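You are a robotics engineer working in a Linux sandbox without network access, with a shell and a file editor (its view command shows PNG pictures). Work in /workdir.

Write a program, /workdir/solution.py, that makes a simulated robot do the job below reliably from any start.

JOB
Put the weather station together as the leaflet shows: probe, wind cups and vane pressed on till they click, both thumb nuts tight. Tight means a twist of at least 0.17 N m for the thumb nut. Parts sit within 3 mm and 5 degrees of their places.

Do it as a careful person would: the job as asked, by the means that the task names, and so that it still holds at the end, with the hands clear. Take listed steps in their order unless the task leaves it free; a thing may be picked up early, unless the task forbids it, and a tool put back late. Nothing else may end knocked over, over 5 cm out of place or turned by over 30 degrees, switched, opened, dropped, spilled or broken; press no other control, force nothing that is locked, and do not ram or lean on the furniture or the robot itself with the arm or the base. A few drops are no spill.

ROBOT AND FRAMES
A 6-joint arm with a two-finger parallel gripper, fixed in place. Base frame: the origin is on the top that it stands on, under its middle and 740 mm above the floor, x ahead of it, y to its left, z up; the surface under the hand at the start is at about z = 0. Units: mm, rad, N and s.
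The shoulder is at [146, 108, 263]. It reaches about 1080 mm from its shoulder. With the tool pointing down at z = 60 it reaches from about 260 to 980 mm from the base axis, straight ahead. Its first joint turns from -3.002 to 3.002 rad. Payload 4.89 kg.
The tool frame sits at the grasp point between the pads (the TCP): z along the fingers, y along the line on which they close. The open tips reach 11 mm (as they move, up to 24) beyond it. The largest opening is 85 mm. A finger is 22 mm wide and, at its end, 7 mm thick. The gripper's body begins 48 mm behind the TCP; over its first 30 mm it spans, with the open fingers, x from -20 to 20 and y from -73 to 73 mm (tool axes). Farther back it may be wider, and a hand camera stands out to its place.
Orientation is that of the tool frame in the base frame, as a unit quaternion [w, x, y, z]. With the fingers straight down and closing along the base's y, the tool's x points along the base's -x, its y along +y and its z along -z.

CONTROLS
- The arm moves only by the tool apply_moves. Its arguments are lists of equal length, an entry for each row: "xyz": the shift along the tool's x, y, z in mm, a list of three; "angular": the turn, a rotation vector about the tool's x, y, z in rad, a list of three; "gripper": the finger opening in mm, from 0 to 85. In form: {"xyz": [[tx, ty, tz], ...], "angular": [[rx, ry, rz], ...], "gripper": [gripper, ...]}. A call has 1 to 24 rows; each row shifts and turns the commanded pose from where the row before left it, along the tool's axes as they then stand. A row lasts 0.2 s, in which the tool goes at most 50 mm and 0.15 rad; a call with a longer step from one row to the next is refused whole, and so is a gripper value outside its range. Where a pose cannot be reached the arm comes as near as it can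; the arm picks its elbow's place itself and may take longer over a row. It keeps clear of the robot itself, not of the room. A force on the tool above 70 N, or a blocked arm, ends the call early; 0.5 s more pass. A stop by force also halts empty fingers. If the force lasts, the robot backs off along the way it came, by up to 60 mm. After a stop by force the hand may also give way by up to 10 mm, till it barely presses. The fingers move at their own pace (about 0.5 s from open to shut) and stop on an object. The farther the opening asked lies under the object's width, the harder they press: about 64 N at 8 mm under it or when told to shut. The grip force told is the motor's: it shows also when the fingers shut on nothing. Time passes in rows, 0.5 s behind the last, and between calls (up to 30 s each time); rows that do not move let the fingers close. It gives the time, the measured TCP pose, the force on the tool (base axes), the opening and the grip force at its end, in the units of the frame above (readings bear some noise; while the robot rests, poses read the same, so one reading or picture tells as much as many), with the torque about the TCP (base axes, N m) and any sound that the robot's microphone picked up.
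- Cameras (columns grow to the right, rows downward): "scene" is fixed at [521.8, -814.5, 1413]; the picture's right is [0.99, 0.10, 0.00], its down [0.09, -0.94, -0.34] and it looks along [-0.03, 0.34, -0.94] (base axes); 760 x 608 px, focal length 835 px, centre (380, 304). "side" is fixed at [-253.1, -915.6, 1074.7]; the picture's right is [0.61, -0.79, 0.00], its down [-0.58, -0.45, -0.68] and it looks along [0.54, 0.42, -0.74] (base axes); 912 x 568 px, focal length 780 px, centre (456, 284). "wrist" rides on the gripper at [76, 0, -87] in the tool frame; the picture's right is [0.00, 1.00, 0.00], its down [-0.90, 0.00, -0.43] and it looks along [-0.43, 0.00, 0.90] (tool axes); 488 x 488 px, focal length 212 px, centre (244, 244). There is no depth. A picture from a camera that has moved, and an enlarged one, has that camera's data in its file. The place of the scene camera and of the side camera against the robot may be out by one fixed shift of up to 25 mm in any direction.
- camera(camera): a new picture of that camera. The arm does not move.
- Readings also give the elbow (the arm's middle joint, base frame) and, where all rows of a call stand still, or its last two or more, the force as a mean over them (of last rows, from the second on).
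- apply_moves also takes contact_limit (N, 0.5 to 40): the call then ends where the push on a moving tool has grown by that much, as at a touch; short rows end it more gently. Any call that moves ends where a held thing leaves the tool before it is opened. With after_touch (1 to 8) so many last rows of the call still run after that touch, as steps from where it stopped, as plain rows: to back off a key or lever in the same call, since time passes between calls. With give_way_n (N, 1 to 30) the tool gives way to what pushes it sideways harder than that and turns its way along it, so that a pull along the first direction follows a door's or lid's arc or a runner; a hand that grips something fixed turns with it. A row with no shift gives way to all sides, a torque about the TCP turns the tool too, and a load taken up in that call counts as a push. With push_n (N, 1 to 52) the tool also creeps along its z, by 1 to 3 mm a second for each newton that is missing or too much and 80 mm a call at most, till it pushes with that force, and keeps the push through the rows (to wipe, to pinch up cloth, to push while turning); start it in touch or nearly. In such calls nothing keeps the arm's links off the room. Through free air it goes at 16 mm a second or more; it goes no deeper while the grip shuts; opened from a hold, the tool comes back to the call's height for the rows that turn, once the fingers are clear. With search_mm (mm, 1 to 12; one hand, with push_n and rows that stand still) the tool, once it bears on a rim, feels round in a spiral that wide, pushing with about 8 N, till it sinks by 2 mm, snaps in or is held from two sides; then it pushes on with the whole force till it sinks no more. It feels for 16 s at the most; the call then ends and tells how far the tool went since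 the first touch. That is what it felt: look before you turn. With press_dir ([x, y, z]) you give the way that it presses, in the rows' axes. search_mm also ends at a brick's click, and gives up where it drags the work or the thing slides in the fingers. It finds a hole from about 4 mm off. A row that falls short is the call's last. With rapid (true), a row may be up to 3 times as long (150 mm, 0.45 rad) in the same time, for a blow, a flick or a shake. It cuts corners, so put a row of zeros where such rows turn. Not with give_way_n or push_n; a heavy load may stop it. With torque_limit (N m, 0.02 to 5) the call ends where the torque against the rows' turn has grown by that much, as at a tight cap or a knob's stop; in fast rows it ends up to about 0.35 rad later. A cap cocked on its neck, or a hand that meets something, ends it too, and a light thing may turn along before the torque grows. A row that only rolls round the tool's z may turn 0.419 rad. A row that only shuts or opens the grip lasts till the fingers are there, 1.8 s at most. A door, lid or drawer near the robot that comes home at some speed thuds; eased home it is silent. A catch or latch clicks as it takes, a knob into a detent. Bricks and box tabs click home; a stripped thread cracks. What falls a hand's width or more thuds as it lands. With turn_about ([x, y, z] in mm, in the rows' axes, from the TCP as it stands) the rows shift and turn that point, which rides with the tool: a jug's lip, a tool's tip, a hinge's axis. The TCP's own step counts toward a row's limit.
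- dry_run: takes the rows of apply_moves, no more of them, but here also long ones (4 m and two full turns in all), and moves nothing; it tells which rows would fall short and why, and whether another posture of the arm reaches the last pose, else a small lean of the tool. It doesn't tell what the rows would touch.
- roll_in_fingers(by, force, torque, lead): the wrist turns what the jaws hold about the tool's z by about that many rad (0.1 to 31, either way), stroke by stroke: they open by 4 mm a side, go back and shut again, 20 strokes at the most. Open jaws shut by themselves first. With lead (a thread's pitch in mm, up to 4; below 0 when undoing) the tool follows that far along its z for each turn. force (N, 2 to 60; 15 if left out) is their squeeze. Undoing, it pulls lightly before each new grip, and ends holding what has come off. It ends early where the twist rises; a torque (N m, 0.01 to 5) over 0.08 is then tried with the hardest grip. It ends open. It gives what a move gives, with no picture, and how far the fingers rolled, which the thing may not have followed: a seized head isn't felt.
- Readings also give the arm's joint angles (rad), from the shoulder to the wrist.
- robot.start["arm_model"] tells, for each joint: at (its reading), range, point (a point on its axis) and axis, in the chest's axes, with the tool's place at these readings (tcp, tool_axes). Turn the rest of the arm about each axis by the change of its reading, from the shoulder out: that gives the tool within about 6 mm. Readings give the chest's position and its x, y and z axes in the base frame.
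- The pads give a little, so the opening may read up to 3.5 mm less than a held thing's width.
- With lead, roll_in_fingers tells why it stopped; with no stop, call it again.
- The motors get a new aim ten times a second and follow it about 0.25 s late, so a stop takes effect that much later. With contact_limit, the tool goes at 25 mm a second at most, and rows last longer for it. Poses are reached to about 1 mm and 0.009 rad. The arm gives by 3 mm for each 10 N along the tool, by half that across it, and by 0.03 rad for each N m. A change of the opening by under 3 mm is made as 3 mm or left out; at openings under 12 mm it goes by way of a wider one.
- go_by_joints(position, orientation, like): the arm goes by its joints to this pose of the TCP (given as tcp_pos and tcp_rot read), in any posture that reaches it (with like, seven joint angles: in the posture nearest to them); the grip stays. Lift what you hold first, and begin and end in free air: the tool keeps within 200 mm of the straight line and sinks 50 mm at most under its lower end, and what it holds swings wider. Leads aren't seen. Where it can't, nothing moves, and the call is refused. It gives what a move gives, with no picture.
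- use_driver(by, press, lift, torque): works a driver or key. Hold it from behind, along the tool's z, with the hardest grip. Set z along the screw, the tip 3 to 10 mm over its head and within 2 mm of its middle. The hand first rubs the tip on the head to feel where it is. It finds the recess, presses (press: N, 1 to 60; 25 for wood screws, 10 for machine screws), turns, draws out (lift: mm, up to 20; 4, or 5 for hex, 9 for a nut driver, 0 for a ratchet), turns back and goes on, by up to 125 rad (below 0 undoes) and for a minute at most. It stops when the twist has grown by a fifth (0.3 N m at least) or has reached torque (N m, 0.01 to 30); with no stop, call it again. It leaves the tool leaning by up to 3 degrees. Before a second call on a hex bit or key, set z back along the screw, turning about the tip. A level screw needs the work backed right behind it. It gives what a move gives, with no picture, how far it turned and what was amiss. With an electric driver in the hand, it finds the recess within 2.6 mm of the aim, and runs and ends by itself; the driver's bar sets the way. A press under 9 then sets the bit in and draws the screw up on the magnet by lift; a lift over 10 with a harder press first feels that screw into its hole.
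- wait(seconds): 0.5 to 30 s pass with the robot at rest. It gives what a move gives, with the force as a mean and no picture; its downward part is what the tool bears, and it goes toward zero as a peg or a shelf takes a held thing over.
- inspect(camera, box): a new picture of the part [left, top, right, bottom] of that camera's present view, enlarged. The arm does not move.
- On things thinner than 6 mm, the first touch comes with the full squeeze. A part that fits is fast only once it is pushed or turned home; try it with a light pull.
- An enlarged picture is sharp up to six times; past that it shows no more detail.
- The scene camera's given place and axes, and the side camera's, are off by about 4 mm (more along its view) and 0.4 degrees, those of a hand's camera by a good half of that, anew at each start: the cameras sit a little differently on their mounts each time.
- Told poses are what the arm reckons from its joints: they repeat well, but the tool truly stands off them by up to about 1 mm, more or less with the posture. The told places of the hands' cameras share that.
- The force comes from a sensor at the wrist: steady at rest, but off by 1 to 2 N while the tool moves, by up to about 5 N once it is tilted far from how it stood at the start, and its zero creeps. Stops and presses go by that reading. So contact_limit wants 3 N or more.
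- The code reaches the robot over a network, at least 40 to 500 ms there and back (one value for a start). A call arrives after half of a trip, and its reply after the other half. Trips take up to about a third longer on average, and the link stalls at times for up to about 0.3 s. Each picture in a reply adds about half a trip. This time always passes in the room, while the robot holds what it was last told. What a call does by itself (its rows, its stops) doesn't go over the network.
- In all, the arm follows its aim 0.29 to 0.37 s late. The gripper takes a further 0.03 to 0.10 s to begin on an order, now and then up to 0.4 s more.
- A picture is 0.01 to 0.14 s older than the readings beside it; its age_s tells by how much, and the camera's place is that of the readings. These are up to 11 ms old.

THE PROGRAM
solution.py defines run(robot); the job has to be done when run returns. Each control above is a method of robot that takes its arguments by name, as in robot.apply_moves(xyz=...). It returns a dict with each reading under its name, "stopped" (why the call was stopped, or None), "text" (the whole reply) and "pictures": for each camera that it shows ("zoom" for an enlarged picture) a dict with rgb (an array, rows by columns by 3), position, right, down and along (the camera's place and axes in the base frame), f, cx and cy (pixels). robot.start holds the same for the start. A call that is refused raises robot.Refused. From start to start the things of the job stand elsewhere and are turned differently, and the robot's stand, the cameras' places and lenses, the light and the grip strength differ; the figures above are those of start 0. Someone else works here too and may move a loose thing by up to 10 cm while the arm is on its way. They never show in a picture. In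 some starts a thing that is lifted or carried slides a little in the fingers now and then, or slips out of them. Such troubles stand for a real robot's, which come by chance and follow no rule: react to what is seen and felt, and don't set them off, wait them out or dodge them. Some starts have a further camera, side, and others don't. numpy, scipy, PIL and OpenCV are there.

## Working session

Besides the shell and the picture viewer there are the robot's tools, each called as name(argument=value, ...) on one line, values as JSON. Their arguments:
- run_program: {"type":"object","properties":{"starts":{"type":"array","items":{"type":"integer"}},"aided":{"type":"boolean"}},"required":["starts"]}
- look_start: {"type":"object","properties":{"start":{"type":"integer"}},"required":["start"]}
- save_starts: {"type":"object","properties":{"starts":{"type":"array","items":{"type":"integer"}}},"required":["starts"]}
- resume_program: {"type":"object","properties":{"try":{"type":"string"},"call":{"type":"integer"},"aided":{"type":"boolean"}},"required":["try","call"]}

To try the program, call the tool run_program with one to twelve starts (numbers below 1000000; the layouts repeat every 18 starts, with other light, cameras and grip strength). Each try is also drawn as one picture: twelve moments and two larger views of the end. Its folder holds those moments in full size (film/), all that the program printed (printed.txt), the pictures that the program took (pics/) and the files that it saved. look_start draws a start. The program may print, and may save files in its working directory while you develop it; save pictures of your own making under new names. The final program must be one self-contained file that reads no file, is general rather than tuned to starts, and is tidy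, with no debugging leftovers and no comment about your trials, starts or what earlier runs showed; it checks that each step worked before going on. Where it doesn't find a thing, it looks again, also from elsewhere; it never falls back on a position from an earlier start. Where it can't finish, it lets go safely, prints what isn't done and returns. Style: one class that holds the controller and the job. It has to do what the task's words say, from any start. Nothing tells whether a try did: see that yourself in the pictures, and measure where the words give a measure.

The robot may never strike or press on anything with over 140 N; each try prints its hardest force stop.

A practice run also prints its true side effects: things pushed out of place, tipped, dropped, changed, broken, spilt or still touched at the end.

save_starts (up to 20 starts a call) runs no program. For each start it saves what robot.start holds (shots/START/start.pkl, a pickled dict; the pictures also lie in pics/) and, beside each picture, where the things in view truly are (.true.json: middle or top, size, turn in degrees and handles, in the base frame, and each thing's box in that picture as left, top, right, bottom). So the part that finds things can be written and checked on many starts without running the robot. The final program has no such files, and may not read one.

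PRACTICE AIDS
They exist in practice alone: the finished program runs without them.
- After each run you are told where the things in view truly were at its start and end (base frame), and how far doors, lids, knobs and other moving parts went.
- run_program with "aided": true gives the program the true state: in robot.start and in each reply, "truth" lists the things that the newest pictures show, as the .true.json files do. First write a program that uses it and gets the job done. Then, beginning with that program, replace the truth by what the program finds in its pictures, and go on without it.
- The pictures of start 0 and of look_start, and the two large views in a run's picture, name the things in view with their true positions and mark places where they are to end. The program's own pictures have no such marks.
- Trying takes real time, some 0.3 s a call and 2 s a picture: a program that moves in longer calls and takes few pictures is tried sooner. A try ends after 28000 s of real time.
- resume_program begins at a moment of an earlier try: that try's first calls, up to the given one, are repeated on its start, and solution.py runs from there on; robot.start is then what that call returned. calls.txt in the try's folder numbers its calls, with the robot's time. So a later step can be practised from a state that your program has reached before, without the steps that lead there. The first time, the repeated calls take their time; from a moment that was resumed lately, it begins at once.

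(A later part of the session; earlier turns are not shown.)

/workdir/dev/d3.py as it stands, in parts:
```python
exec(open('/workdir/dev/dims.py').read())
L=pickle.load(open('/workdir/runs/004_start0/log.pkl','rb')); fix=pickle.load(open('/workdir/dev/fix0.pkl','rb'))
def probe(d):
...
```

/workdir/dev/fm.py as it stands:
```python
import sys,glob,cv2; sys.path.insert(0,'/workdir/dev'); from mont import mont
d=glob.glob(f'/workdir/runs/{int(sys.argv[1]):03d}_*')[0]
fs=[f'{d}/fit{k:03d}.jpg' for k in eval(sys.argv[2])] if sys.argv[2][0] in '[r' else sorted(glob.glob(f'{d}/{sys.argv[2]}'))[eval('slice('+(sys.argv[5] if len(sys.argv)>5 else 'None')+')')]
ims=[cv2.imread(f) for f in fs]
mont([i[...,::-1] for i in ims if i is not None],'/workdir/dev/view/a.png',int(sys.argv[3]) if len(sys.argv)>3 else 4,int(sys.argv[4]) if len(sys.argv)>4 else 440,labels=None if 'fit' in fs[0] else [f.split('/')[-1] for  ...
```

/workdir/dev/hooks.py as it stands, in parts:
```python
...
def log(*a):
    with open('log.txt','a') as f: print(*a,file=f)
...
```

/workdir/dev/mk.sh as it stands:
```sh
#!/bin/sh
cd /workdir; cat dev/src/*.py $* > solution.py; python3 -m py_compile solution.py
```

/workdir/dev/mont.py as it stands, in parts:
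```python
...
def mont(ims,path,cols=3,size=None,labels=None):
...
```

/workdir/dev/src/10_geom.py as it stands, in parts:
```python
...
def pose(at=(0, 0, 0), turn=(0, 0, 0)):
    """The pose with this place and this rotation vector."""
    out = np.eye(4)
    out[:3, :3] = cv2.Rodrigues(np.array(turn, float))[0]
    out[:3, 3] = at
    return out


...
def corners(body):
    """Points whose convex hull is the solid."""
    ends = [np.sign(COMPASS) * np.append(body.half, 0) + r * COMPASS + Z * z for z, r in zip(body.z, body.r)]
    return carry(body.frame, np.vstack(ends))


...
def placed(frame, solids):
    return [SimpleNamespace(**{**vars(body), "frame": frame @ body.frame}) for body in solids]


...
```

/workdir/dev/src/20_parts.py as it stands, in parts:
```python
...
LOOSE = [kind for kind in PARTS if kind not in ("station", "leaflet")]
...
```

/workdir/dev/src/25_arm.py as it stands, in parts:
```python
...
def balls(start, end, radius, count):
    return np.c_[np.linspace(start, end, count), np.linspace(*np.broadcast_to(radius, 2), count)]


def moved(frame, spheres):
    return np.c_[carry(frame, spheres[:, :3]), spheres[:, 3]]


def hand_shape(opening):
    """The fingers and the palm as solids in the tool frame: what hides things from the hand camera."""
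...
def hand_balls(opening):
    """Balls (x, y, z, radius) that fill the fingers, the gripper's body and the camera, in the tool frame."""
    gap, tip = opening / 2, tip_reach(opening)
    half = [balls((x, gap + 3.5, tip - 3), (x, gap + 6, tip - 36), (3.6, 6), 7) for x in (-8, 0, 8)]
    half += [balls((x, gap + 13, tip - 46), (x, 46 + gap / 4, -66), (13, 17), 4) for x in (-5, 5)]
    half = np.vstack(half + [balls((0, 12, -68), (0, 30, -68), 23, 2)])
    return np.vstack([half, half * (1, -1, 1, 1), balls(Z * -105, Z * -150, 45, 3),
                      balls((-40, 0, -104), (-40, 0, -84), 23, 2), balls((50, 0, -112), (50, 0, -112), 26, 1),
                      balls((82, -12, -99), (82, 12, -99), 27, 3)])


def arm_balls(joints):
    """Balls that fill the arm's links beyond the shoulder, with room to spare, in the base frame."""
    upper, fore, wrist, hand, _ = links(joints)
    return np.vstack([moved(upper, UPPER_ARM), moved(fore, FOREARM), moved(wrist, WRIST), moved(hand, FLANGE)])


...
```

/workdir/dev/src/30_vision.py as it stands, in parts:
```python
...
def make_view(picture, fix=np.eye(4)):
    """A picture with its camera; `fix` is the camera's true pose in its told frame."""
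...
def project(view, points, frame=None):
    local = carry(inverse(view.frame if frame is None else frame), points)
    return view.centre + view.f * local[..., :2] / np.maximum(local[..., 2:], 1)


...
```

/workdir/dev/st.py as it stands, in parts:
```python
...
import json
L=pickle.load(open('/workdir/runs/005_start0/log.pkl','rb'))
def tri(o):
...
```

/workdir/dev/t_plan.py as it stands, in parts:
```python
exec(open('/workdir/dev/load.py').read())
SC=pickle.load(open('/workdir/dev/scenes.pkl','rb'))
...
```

View /workdir/dev/view/a.png

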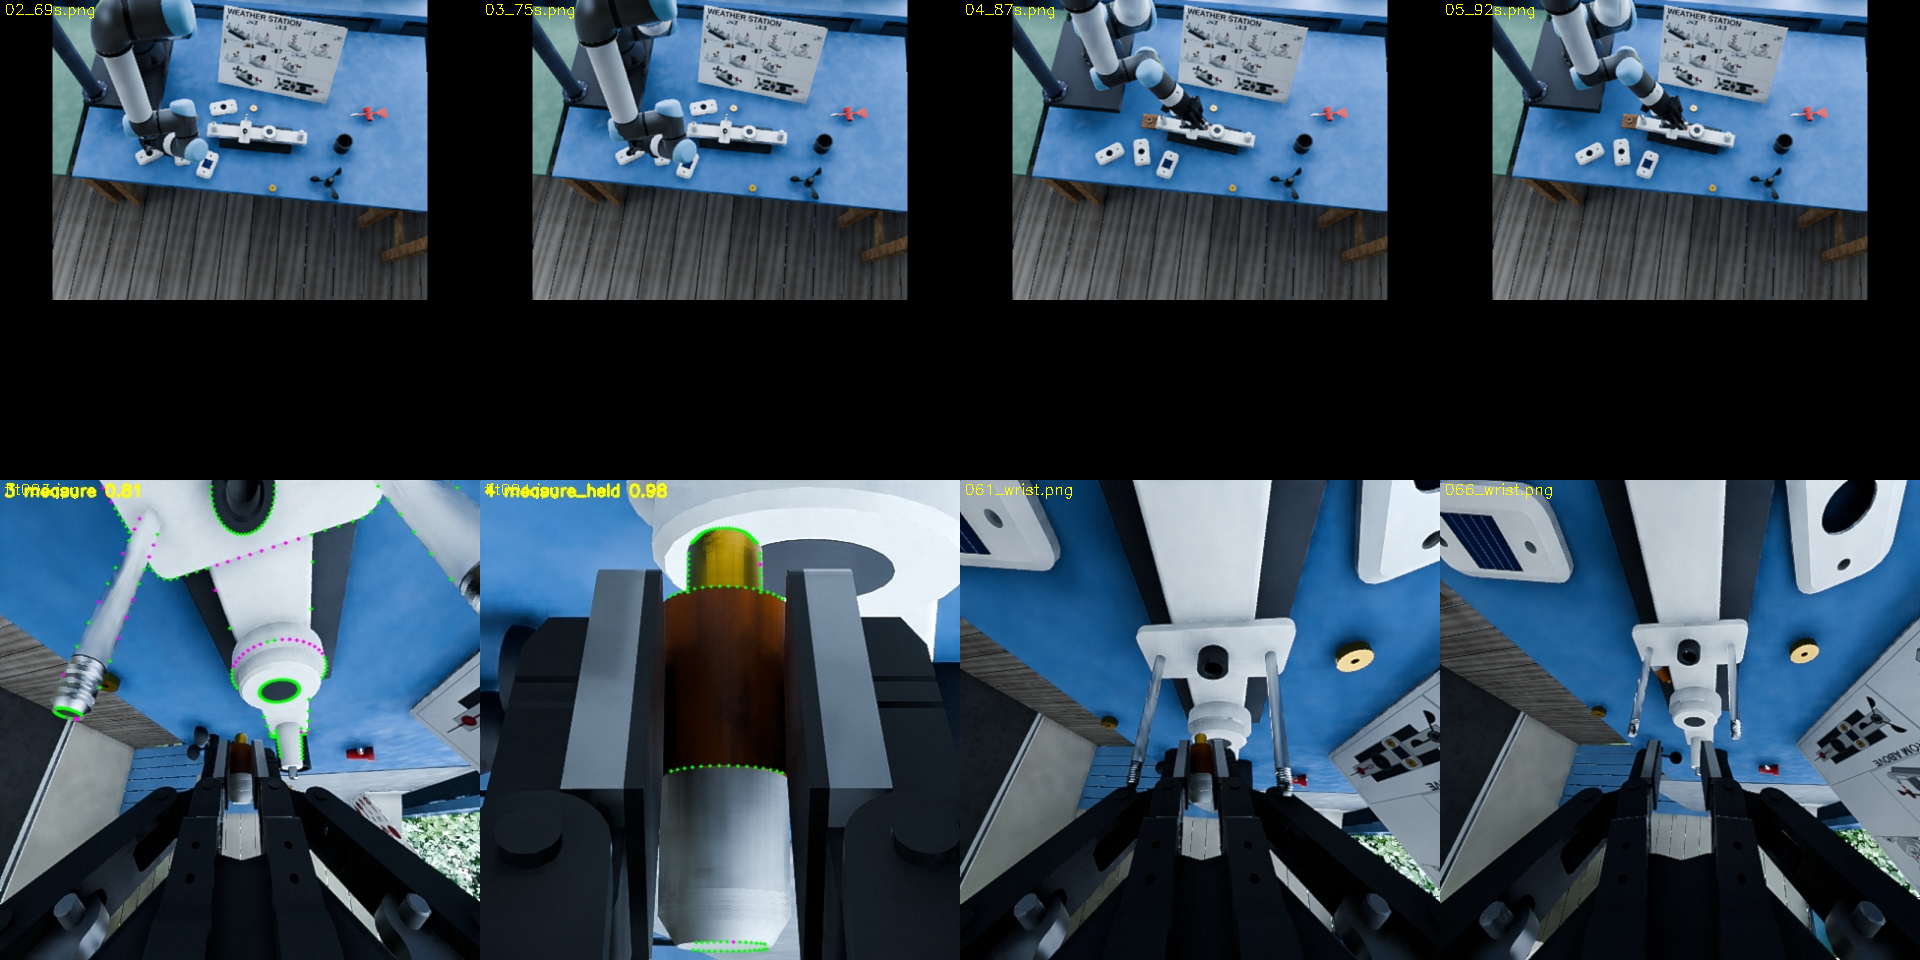

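```bash
cd /workdir
python3 - <<'E'
p='/workdir/dev/src/25_arm.py'; s=open(p).read()
a=s.index("    half = [balls((x, gap + 3.5"); b=s.index("def arm_balls")
s=s[:a]+'''    knuckle, crank = np.array([0, gap + 25.7, tip - 51]), np.array([0, 56 + gap / 7, -64 - gap / 1.85])
    half = [balls((x, gap + 3.5, tip - 3), (x, gap + 5, tip - 36), (3.6, 5), 8) for x in (-8, 0, 8)]
    half += [balls((x, gap + 10, tip - 41), knuckle + X * x, 8.5, 4) for x in (-6, 6)]
    half += [balls((x, gap + 7.7, tip - 44.5), (x, 13.2, -77.5), 8, 6) for x in (-13, 0, 13)]
    half += [balls(knuckle, crank, 10.5, 5), balls(crank, (0, 25, -72), (11, 24), 3), balls((0, 10, -70), (0, 10, -70), 24, 1)]
    half = np.vstack(half)
    return np.vstack([half, half * (1, -1, 1, 1), balls(Z * -105, Z * -150, 45, 3),
                      balls((-40, 0, -104), (-40, 0, -84), 23, 2), balls((50, 0, -112), (50, 0, -112), 26, 1),
                      balls((82, -12, -99), (82, 12, -99), 27, 3)])


'''+s[b:]
open(p,'w').write(s)
exec(open('/workdir/dev/load.py').read())
def pic(f):
    j=json.load(open(f.replace('.png','.json'))); return j
print(pic('/workdir/runs/016_start0/pics/061_wrist.png'))
L=pickle.load(open('/workdir/runs/005_start0/log.pkl','rb')); ims=[]
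for l in [L[i] for i in (0,2,5,7,9,10)]:
    T=np.eye(4); T[:3,:3]=l['R']; T[:3,3]=l['p']; v=make_view(l, pickle.load(open('/workdir/dev/fix0.pkl','rb')) if 0 else np.eye(4))
    if l['cam']=='wrist': v.frame=v.told@pose((-.3,-.3,-4.3))
    else:
        if l['cam']=='scene': v.frame=pose((0,0,0))@v.told
    im=(255*(v.rgb/255.)**.55).astype(np.uint8); B=moved(T,hand_balls(round(l['w'])))
    if l['cam']=='wrist':
        for b in placed(T,hand_shape(l['w'])): cv2.polylines(im,[cv2.convexHull(project(v,corners(b)).astype(np.int32))],True,(255,0,255),1)
    else:
        S=pickle.load(open('/workdir/runs/012_start0/state_prep.pkl','rb'))
        if l['cam']=='scene': v.frame=v.told@S['fixes']['scene']
    for b,p in zip(B,project(v,B[:,:3])):
        d=(b[:3]-v.frame[:3,3])@v.frame[:3,2]
        if d>40: cv2.circle(im,tuple(p.astype(int)),int(b[3]*v.f/d),(255,255,0),1)
    ims.append(im)
mont(ims,'/workdir/dev/view/a.png',3,600)
E
```

```text
{'position': [333.6, -218.0, 144.7], 'right': [0.2343, 0.9689, -0.0799], 'down': [0.4689, -0.0407, 0.8823], 'along': [0.8516, -0.2442, -0.4638], 'f': 211.6, 'cx': 244.0, 'cy': 244.0, 'age_s': 0.033}
```

View /workdir/dev/view/a.png

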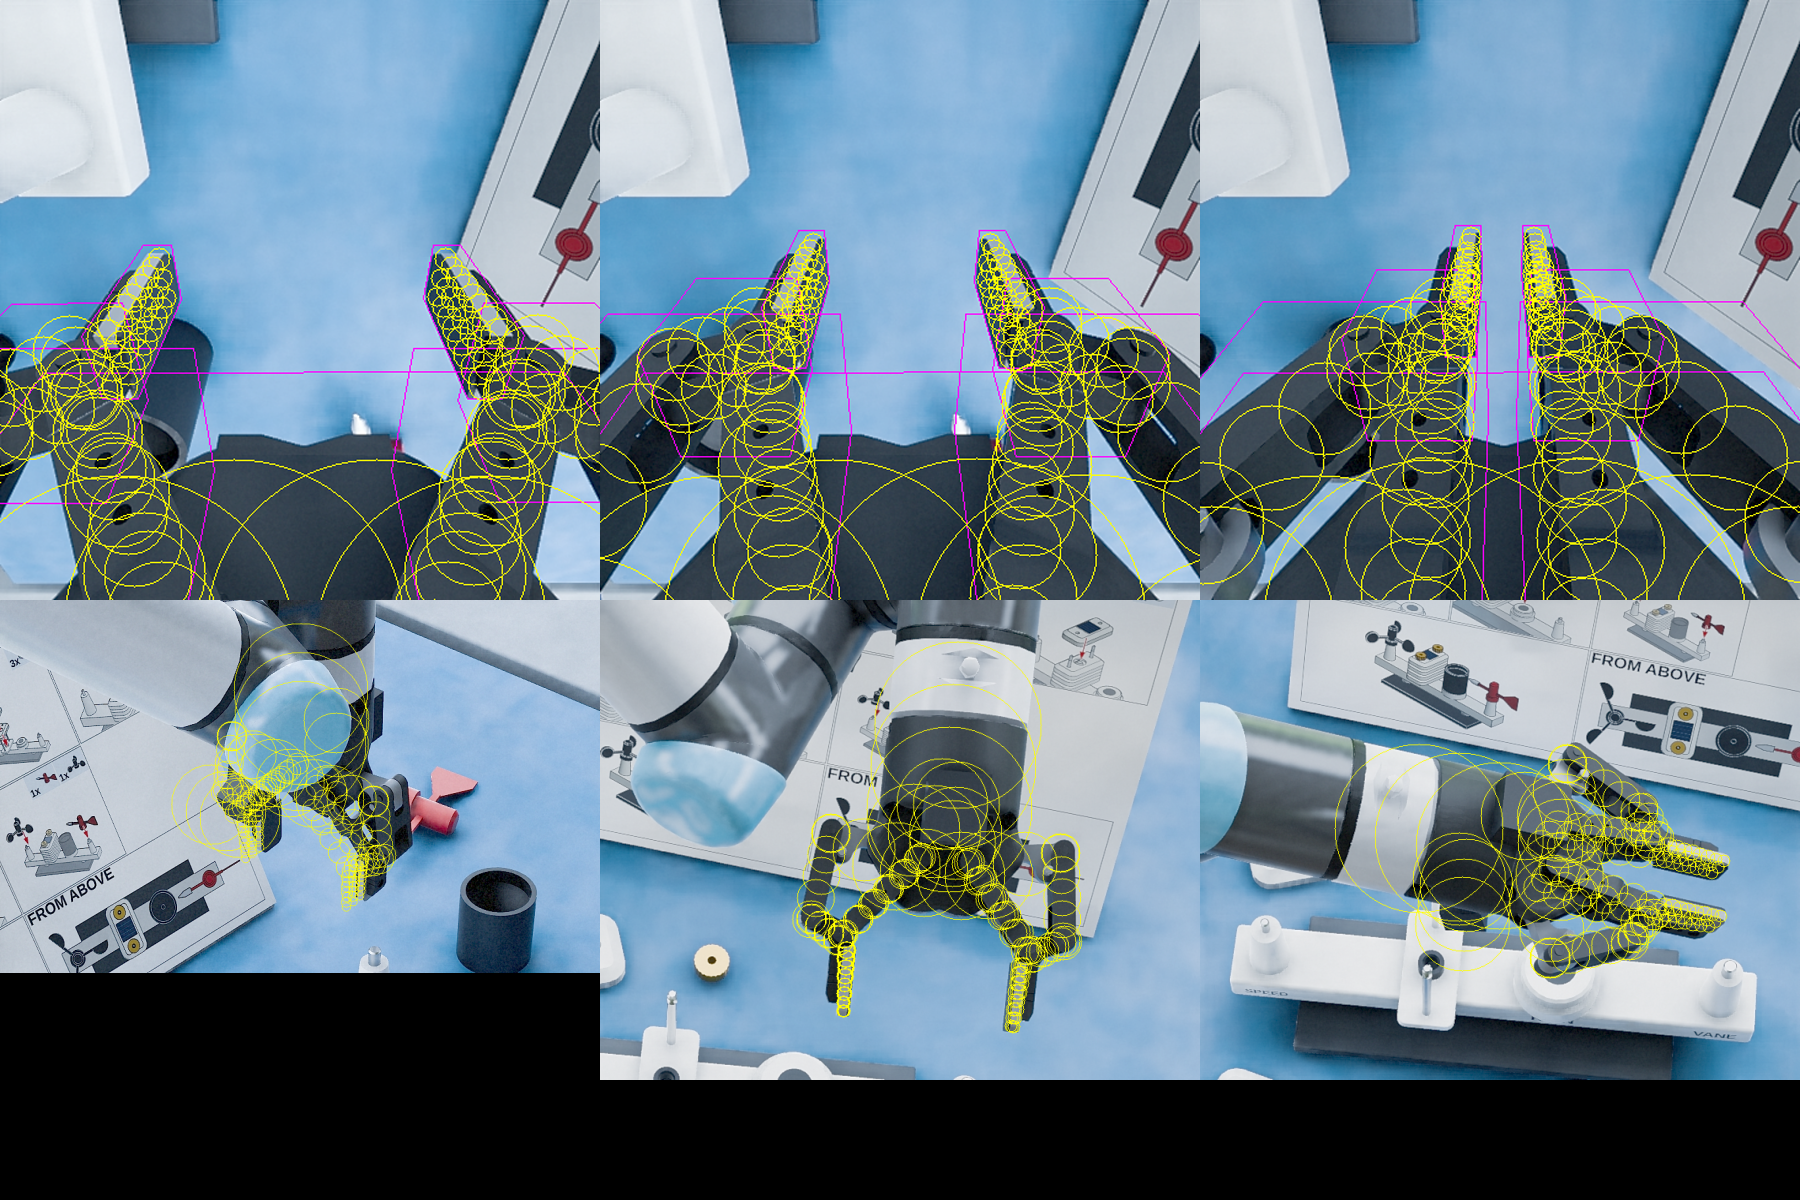

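```bash
cd /workdir; wc -l dev/src/*.py; cat dev/mk.sh
```

```text
  180 dev/src/10_geom.py
  118 dev/src/20_parts.py
  103 dev/src/25_arm.py
  113 dev/src/30_vision.py
  167 dev/src/40_detect.py
   65 dev/src/50_plan.py
  400 dev/src/60_ctrl.py
 1146 total
#!/bin/sh
cd /workdir; cat dev/src/*.py $* > solution.py; python3 -m py_compile solution.py
```

```bash
cd /workdir; cat dev/src/00*.py dev/src/10_geom.py dev/src/20_parts.py dev/src/25_arm.py
```

```text
"""Assembles the weather station: probe, louver plates, lid, thumb nuts, funnel, cups and vane.

Parts are found by colour and outline, measured by fitting their edges in enlarged pictures of
the hand camera, measured again in the fingers, and set in place by touch.
Lengths are in mm, angles in rad, forces in N; poses are 4 x 4 matrices.
"""
from functools import lru_cache
from itertools import product
from types import SimpleNamespace

import cv2
import numpy as np
from scipy.spatial.transform import Rotation

PI = np.pi
X, Y, Z = np.eye(3)
COMPASS = np.array([(np.cos(angle), np.sin(angle), 0) for angle in (np.arange(16) + .5) * PI / 8])


# ---------------------------------------------------------------- poses

def pose(at=(0, 0, 0), turn=(0, 0, 0)):
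    """The pose with this place and this rotation vector."""
    out = np.eye(4)
    out[:3, :3] = cv2.Rodrigues(np.array(turn, float))[0]
    out[:3, 3] = at
    return out


def spin(axis, angle):
    return pose(turn=axis * angle)


def inverse(frame):
    out = np.eye(4)
    out[:3, :3] = frame[:3, :3].T
    out[:3, 3] = -frame[:3, :3].T @ frame[:3, 3]
    return out


def carry(frame, points):
    return np.asarray(points, float) @ frame[:3, :3].T + frame[:3, 3]


def turn_of(frame):
    return Rotation.from_matrix(frame[:3, :3]).as_rotvec()


def yaw_of(frame):
    return np.arctan2(frame[1, 0], frame[0, 0])


def lean_of(frame):
    """The angle between a frame's z and the vertical."""
    return np.arccos(np.clip(frame[2, 2], -1, 1))


def wrap(angle, period=2 * PI):
    return (angle + period / 2) % period - period / 2


def norm(vector):
    return np.linalg.norm(vector, axis=-1)


def unit(vector):
    return vector / np.maximum(norm(vector), 1e-9)[..., None]


def apart(a, b):
    return norm(a[:3, 3] - b[:3, 3])


def raised(frame, height):
    return pose(Z * height) @ frame


def backed(tool, distance):
    return tool @ pose(Z * -distance)


def nudged(frame, pivot, values):
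    """The frame shifted by values[:3] and turned by values[3:], along and about the axes of `pivot`."""
    return pivot @ pose(values[:3], values[3:6]) @ inverse(pivot) @ frame


def between(a, b, share):
    out = a @ pose(turn=share * turn_of(inverse(a) @ b))
    out[:3, 3] = a[:3, 3] + share * (b[:3, 3] - a[:3, 3])
    return out


# ---------------------------------------------------------------- shapes

def solid(z, r, colour=None, half=(0, 0), at=(0, 0, 0), turn=(0, 0, 0), low=None, top=None, side=None):
    """A cone, cylinder or rounded box: the rectangle `half`, widened by r, between the heights z.

    low, top and side mark its lower rim, upper rim and flanks as edges to be looked for:
    -1 darker inside than outside, 1 lighter inside, 0 any change of colour.
    """
    return SimpleNamespace(z=np.broadcast_to(z, 2).astype(float), r=np.broadcast_to(r, 2).astype(float),
                           colour=colour, half=np.array(half, float), frame=pose(at, turn),
                           low=low, top=top, side=side)


def rim(body, end, count=48):
    """Points, tangents and outward directions round one end of a solid, in the solid's frame."""
    angle = (np.arange(count) + .5) * 2 * PI / count
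    out = np.c_[np.cos(angle), np.sin(angle), 0 * angle]
    corner = np.r_[body.half, 0]
    points = np.sign(out) * corner + body.r[end] * out
    if body.half.any():
        share = np.linspace(-.95, .95, count // 3)[:, None]
        points, out = [points[1::3]], [out[1::3]]
        for way, along in ((X, Y), (-X, Y), (Y, X), (-Y, X)):
            points.append(way * (corner + body.r[end]) + share * along * corner)
            out.append(way + 0 * share)
        points, out = np.vstack(points), np.vstack(out)
    return points + Z * body.z[end], np.cross(Z, out), out


def flanks(body, eye):
    """Points, tangents and outward directions on the two outlines of a cone seen from the eye."""
    slope = (body.r[1] - body.r[0]) / (body.z[1] - body.z[0])
    radius = body.r[0] + slope * (eye[2] - body.z[0])
    spread = np.arccos(np.clip(radius / max(norm(eye[:2]), 1e-6), -1, 1))
    share = np.tile(np.linspace(.08, .92, 10), 2)[:, None]
    angle = np.arctan2(eye[1], eye[0]) + np.repeat([spread, -spread], 10)
    out = np.c_[np.cos(angle), np.sin(angle), 0 * angle]
    points = out * (body.r[0] + share * np.ptp(body.z) * slope) + Z * (body.z[0] + share * np.ptp(body.z))
    return points, unit(Z + slope * out), out


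def corners(body):
    """Points whose convex hull is the solid."""
    ends = [np.sign(COMPASS) * np.append(body.half, 0) + r * COMPASS + Z * z for z, r in zip(body.z, body.r)]
    return carry(body.frame, np.vstack(ends))


def depth_in(body, points):
    """Roughly how far points lie inside a solid; below zero they are outside."""
    local = carry(inverse(body.frame), points)
    over = np.abs(local[..., :2]) - body.half
    across = norm(np.maximum(over, 0)) + np.minimum(over.max(-1), 0) - np.interp(local[..., 2], body.z, body.r)
    along = np.maximum(body.z[0] - local[..., 2], local[..., 2] - body.z[1])
    return -np.hypot(np.maximum(across, 0), np.maximum(along, 0)) - np.minimum(np.maximum(across, along), 0)


def placed(frame, solids):
    return [SimpleNamespace(**{**vars(body), "frame": frame @ body.frame}) for body in solids]


def unmarked(solids):
    return [SimpleNamespace(**{**vars(body), "low": None, "top": None, "side": None}) for body in solids]


def edges_of(solids, eye):
    """The marked edges as rows of point, tangent, outward direction and tone."""
    rows = []
    for body in solids:
        found = [(rim(body, end), tone) for end, tone in enumerate((body.low, body.top)) if tone is not None]
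        if body.side is not None:
            found.append((flanks(body, carry(inverse(body.frame), eye)), body.side))
        turn = body.frame[:3, :3].T
        rows += [np.c_[carry(body.frame, p), t @ turn, o @ turn, np.full(len(p), tone)] for (p, t, o), tone in found]
    return np.vstack(rows)


def in_sight(points, eye, solids, margin=0.):
    """Which points no solid hides from the eye."""
    steps = np.r_[.6, 1.2, 2, 3, np.arange(4.5, 40, 2), np.arange(40, 130, 4)]
    rays = points[:, None] + unit(eye - points)[:, None] * steps[:, None]
    seen = np.ones(len(points), bool)
    for body in solids:
        if np.ptp(body.z) > 0:
            middle = carry(body.frame, Z * body.z.mean())
            size = np.hypot(norm(body.half) + body.r.max(), np.ptp(body.z) / 2) + margin
            near = seen & (norm(np.cross(middle - points, unit(eye - points))) < size)
            seen[near] = depth_in(body, rays[near]).max(1, initial=-99) < .05 - margin
    return seen


# ---------------------------------------------------------------- the parts
# Each has its origin in the middle of its underside and z upward as it is fitted.
# The station's origin lies on the table under the probe's socket, with x toward the vane's post.

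ROD_Y, ROD_TOP, DECK, PLATE_HEIGHT, POST_TOP, PIN_TOP = 32, 131.5, 56, 16, 95, 107
SPEED_X, RAIN_X, VANE_X = -110, 85, 195


def station_shape():
    shape = [solid((0, 10), 2, "dark", (127, 48), (42.5, 0, 0)),
             solid((29, 50), 3, "white", (174.4, 18.9), (42.5, 0, 0), low=0, top=1),
             solid((50, DECK), 6.4, "white", (12.65, 35.6), top=1),
             solid((DECK, 66), 8.9, "dark", low=-1, top=-1, side=-1),
             solid((50, 63.9), 29.1, "white", at=X * RAIN_X, top=0),
             solid((63.9, 74), 24.5, "white", at=X * RAIN_X),
             solid((74, 76), (24.5, 22.5), "white", at=X * RAIN_X),
             solid(76, 11.9, "dark", at=X * RAIN_X, top=-1)]
    for y in (-ROD_Y, ROD_Y):
        shape += [solid((DECK, ROD_TOP - 1), 2.95, at=Y * y, side=0),
                  solid((ROD_TOP - 1, ROD_TOP), (2.95, 2), at=Y * y, top=0)]
    for x, radius in ((SPEED_X, 3), (VANE_X, 4.5)):
        shape += [solid((50, POST_TOP), (14, 10.05), "white", at=X * x, top=0, side=0),
                  solid((POST_TOP, PIN_TOP - 1), radius, at=X * x, side=0),
                  solid((PIN_TOP - 1, PIN_TOP), (radius, radius - 1.05), at=X * x, top=0)]
    return shape


def plate_shape(*middle):
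    return [solid((0, 9), 14.8, "white", (12.25, 35.25), low=1, top=1),
            solid((9, PLATE_HEIGHT), (14.8, 6.8), "white", (12.25, 35.25)), *middle,
            *(solid(PLATE_HEIGHT, 3.6, at=Y * y, top=-1) for y in (-ROD_Y, ROD_Y))]


def hub_shape(colour):
    return [solid((0, 12.4), 14.95, colour, low=0, top=0, side=0), solid((12.4, 47), 11, colour, side=0),
            solid((47, 50), (11, 8), colour, top=0, side=0)]


def wheel_shape():
    steps = np.radians([0, 22.5, 45, 67.5, 89])
    arm = [solid(16.9 * np.sin(pair), 16.9 * np.cos(pair), "black", at=(50, 2, 19), turn=X * PI / 2,
                 low=0 if pair[0] == 0 else None, side=0) for pair in zip(steps, steps[1:])]
    arm.append(solid((16, 22), 0, "black", (12, 2), X * 22))
    return hub_shape("black") + [body for k in range(3) for body in placed(spin(Z, k * 2 * PI / 3), arm)]


def vane_shape():
    boom = [solid((-44, 32), 3.3, "red", side=0), solid((-59.5, -44), 5.2, top=0, side=0),
            solid((-74, -59.5), (.3, 5.2), side=0)]
    fin = [solid((-1, 1), 0, "red", (4.2, (high - low) / 2), (x, 0, (high + low) / 2), X * PI / 2)
           for x, low, high in ((36, 18, 28), (44.5, 15.5, 33), (53, 13, 39), (61.5, 10, 44), (70, 7.5, 44))]
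    return hub_shape("red") + placed(pose(Z * 21.8, Y * PI / 2), boom) + fin


def part(shape, colour, rests, period, **grip):
    """`rests` are the poses in which it may lie on the table; it looks the same after a turn by `period`.

    The fingers take it where it is `width` thick, at the height `pinch`, with their tips `bite` beyond.
    """
    hulls = np.array([corners(body) for body in shape])
    points = np.vstack([carry(body.frame, rim(body, end, 18)[0]) for body in shape for end in (0, 1)])
    points = points[np.unique((points / 5).round(), axis=0, return_index=True)[1]]
    middle = (hulls.min((0, 1)) + hulls.max((0, 1))) / 2 * (1 if period == 2 * PI else Z)
    return SimpleNamespace(shape=shape, colour=colour, rests=rests, period=period, hulls=hulls, points=points,
                           middle=middle, radius=norm(hulls - middle).max(), **grip)


UPRIGHT = [np.eye(4)]
PARTS = {
    "station": part(station_shape(), "white", UPRIGHT, 2 * PI),
    "leaflet": part([solid((-3, 0), 0, "paper", (210, 148), (0, -29, 132.5), X * 1.103, top=0),
                     solid((0, 2), 0, None, (208, 92))], "paper", UPRIGHT, 2 * PI),
    "holder": part([solid((0, 9), 2, "orange", (26.5, 26.5)), solid((9, 23), 12, "orange", top=0, side=0),
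                    solid(23, 5.25, top=-1)], "orange", UPRIGHT, PI / 2),
    "probe": part([solid((0, 1.4), (3.1, 4.3), low=0, side=0), solid((1.4, 9), 4.3, side=0),
                   solid((9, 29), 7.5, "orange", low=0, top=0, side=0), solid((29, 43), 7, "steel", side=0),
                   solid((43, 46), (7, 5), "steel", top=0, side=0)],
                  "orange", [pose(Z * 7.5, X * PI / 2)], 0, width=15, pinch=23, bite=11),
    "plate": part(plate_shape(solid(PLATE_HEIGHT, 0, "collar", (16, 17)), solid(PLATE_HEIGHT, 12.1, "bore", top=-1)),
                  "white", UPRIGHT, PI, width=54, pinch=7, bite=5.5),
    "lid": part(plate_shape(solid((PLATE_HEIGHT, 17.1), 0, "cell", (15.95, 16.95), top=-1)), "white", UPRIGHT, PI,
                width=54, pinch=7, bite=5.5),
    "nut": part([solid((0, 4), 7), solid((4, 14), 12.3, "brass", low=0, top=0, side=0), solid(14, 3.3, top=-1)],
                "brass", UPRIGHT, 0, width=24.6, pinch=9, bite=5.5),
    "funnel": part([solid((0, 60), 28.95, "black", low=0, top=0, side=0), solid(60, 24.9, "black", top=0)],
                   "black", UPRIGHT, 0, width=58, pinch=46, bite=14),
    "wheel": part(wheel_shape(), "black", UPRIGHT, 2 * PI / 3, width=22, pinch=40, bite=11),
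    "vane": part(vane_shape(), "red", [pose(Z * 16.8, X * 1.698) @ spin(Z, turn) for turn in (-.145, PI + .145)],
                 2 * PI, width=22, pinch=43, bite=10),
}
LOOSE = [kind for kind in PARTS if kind not in ("station", "leaflet")]


def step(kind, x, y, z, entry):
    """A part's place on the station, and the height of its underside at which it first meets it."""
    return SimpleNamespace(kind=kind, seat=pose((x, y, z)), entry=entry)


STEPS = [step("probe", 0, 0, 57, 66),
         *(step("plate", 0, 0, DECK + k * PLATE_HEIGHT, ROD_TOP) for k in range(3)),
         step("lid", 0, 0, DECK + 3 * PLATE_HEIGHT, ROD_TOP),
         *(step("nut", 0, y, DECK + 4 * PLATE_HEIGHT, ROD_TOP) for y in (-ROD_Y, ROD_Y)),
         step("funnel", RAIN_X, 0, 64, 76),
         step("wheel", SPEED_X, 0, POST_TOP, PIN_TOP), step("vane", VANE_X, 0, POST_TOP, PIN_TOP)]


def thing_at(kind, frame, score=1.):
    return SimpleNamespace(kind=kind, frame=frame, score=score)


def middle_of(thing):
    return carry(thing.frame, PARTS[thing.kind].middle)


def shape_of(*things):
    return [body for thing in things for body in placed(thing.frame, PARTS[thing.kind].shape)]


# ---------------------------------------------------------------- the robot

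SHOULDER = np.array([60., 0, 263])
JOINT_LOW = np.array([-2.967, -1.658, .035, -1.152, -2.967, -3.054])
JOINT_HIGH = np.array([2.967, 1.955, 2.862, 4.765, 2.967, 3.054])
DOWN = spin(Y, PI)
CAMERA = pose((76, 0, -87)) @ spin(Y, -.445) @ spin(Z, PI / 2)
STAND = [solid((0, 100), 0, half=(139, 170), at=(19, -45, 0)), solid((100, 330), 72, at=X * 60),
         solid((100, 1000), 38, at=(-90, -172, 0))]


def links(joints):
    """The frames of the arm's links, the tool's last."""
    upper = pose(SHOULDER, Z * joints[0]) @ spin(Y, joints[1])
    fore = upper @ pose(Z * 425, Y * joints[2])
    wrist = fore @ pose((0, 134, 392), -Y * joints[3])
    hand = wrist @ pose(X * 100, -X * (joints[4] - PI / 2))
    return upper, fore, wrist, hand, hand @ pose(Z * -242, Y * PI) @ spin(Z, joints[5])


def joints_for(tool):
    """The joint angles that give this pose in the working posture, or None."""
    centre = tool[:3, 3] - 242 * tool[:3, 2] - SHOULDER
    if norm(centre[:2]) < 180:
        return None
    swing = np.arctan2(centre[1], centre[0]) - np.arcsin(134 / norm(centre[:2]))
    back = spin(Z, -swing)
    along, centre = carry(back, tool[:3, 2]), carry(back, centre)
    pitch = np.arctan2(-along[0], -along[2])
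    ahead, up = centre[0] - 100 * np.cos(pitch), centre[2] + 100 * np.sin(pitch)
    bend = (ahead ** 2 + up ** 2 - 425 ** 2 - 392 ** 2) / (2 * 425 * 392)
    if abs(bend) > np.cos(.16):
        return None
    elbow = np.arccos(bend)
    lift = np.arctan2(ahead, up) - np.arctan2(392 * np.sin(elbow), 425 + 392 * bend)
    joints = np.array([swing, lift, elbow, lift + elbow - pitch, PI / 2 - np.arcsin(along[1]), 0])
    joints[5] = yaw_of(inverse(links(joints)[-1]) @ tool)
    return joints if (joints > JOINT_LOW + .05).all() and (joints < JOINT_HIGH - .05).all() else None


def tip_reach(opening):
    """How far the finger tips stand beyond the TCP."""
    return 24.1 - 13 * (abs(opening - 10) / 75) ** 2.3


def balls(start, end, radius, count):
    return np.c_[np.linspace(start, end, count), np.linspace(*np.broadcast_to(radius, 2), count)]


def moved(frame, spheres):
    return np.c_[carry(frame, spheres[:, :3]), spheres[:, 3]]


def hand_shape(opening):
    """The fingers and the palm as solids in the tool frame: what hides things from the hand camera."""
    gap, tip = opening / 2, tip_reach(opening)
    shape = [solid((-70, -46), 0, half=(22, 45))]
    for side in (Y, -Y):
        shape += [solid((tip - 38, tip), 0, half=(11, 4.5), at=side * (gap + 4.5)),
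                  solid((tip - 58, tip - 34), 0, half=(17, 13), at=side * (gap + 13)),
                  solid((-70, tip - 50), 0, half=(20, 25), at=side * (25 + gap / 2))]
    return shape


@lru_cache
def hand_balls(opening):
    """Balls (x, y, z, radius) that fill the fingers, the gripper's body and the camera, in the tool frame."""
    gap, tip = opening / 2, tip_reach(opening)
    knuckle, crank = np.array([0, gap + 25.7, tip - 51]), np.array([0, 56 + gap / 7, -64 - gap / 1.85])
    half = [balls((x, gap + 3.5, tip - 3), (x, gap + 5, tip - 36), (3.6, 5), 8) for x in (-8, 0, 8)]
    half += [balls((x, gap + 10, tip - 41), knuckle + X * x, 8.5, 4) for x in (-6, 6)]
    half += [balls((x, gap + 7.7, tip - 44.5), (x, 13.2, -77.5), 8, 6) for x in (-13, 0, 13)]
    half += [balls(knuckle, crank, 10.5, 5), balls(crank, (0, 25, -72), (11, 24), 3), balls((0, 10, -70), (0, 10, -70), 24, 1)]
    half = np.vstack(half)
    return np.vstack([half, half * (1, -1, 1, 1), balls(Z * -105, Z * -150, 45, 3),
                      balls((-40, 0, -104), (-40, 0, -84), 23, 2), balls((50, 0, -112), (50, 0, -112), 26, 1),
                      balls((82, -12, -99), (82, 12, -99), 27, 3)])


def arm_balls(joints):
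    """Balls that fill the arm's links beyond the shoulder, with room to spare, in the base frame."""
    upper, fore, wrist, hand, _ = links(joints)
    return np.vstack([moved(upper, UPPER_ARM), moved(fore, FOREARM), moved(wrist, WRIST), moved(hand, FLANGE)])


UPPER_ARM = balls((0, 138, 40), (0, 138, 425), (55, 62), 12)
FOREARM = balls(Y * 7, (0, 7, 392), (58, 48), 9)
WRIST = np.vstack([balls(Y * -147, Y * -7, 50, 5), balls(X * -10, X * 110, 50, 4)])
FLANGE = balls(Z * 20, Z * -70, 48, 3)


def clearance(spheres, solids):
    """The narrowest gap between these balls and these solids, up to 40 mm."""
    least = 40.
    for body in solids:
        size = np.hypot(norm(body.half) + body.r.max(), np.ptp(body.z) / 2)
        middle = body.frame[:3, 3] + body.frame[:3, 2] * body.z.mean()
        near = spheres[norm(spheres[:, :3] - middle) - spheres[:, 3] < size + least]
        if len(near):
            least = min(least, (-depth_in(body, near[:, :3]) - near[:, 3]).min())
    return leastcat: 'dev/src/00*.py': No such file or directory
```

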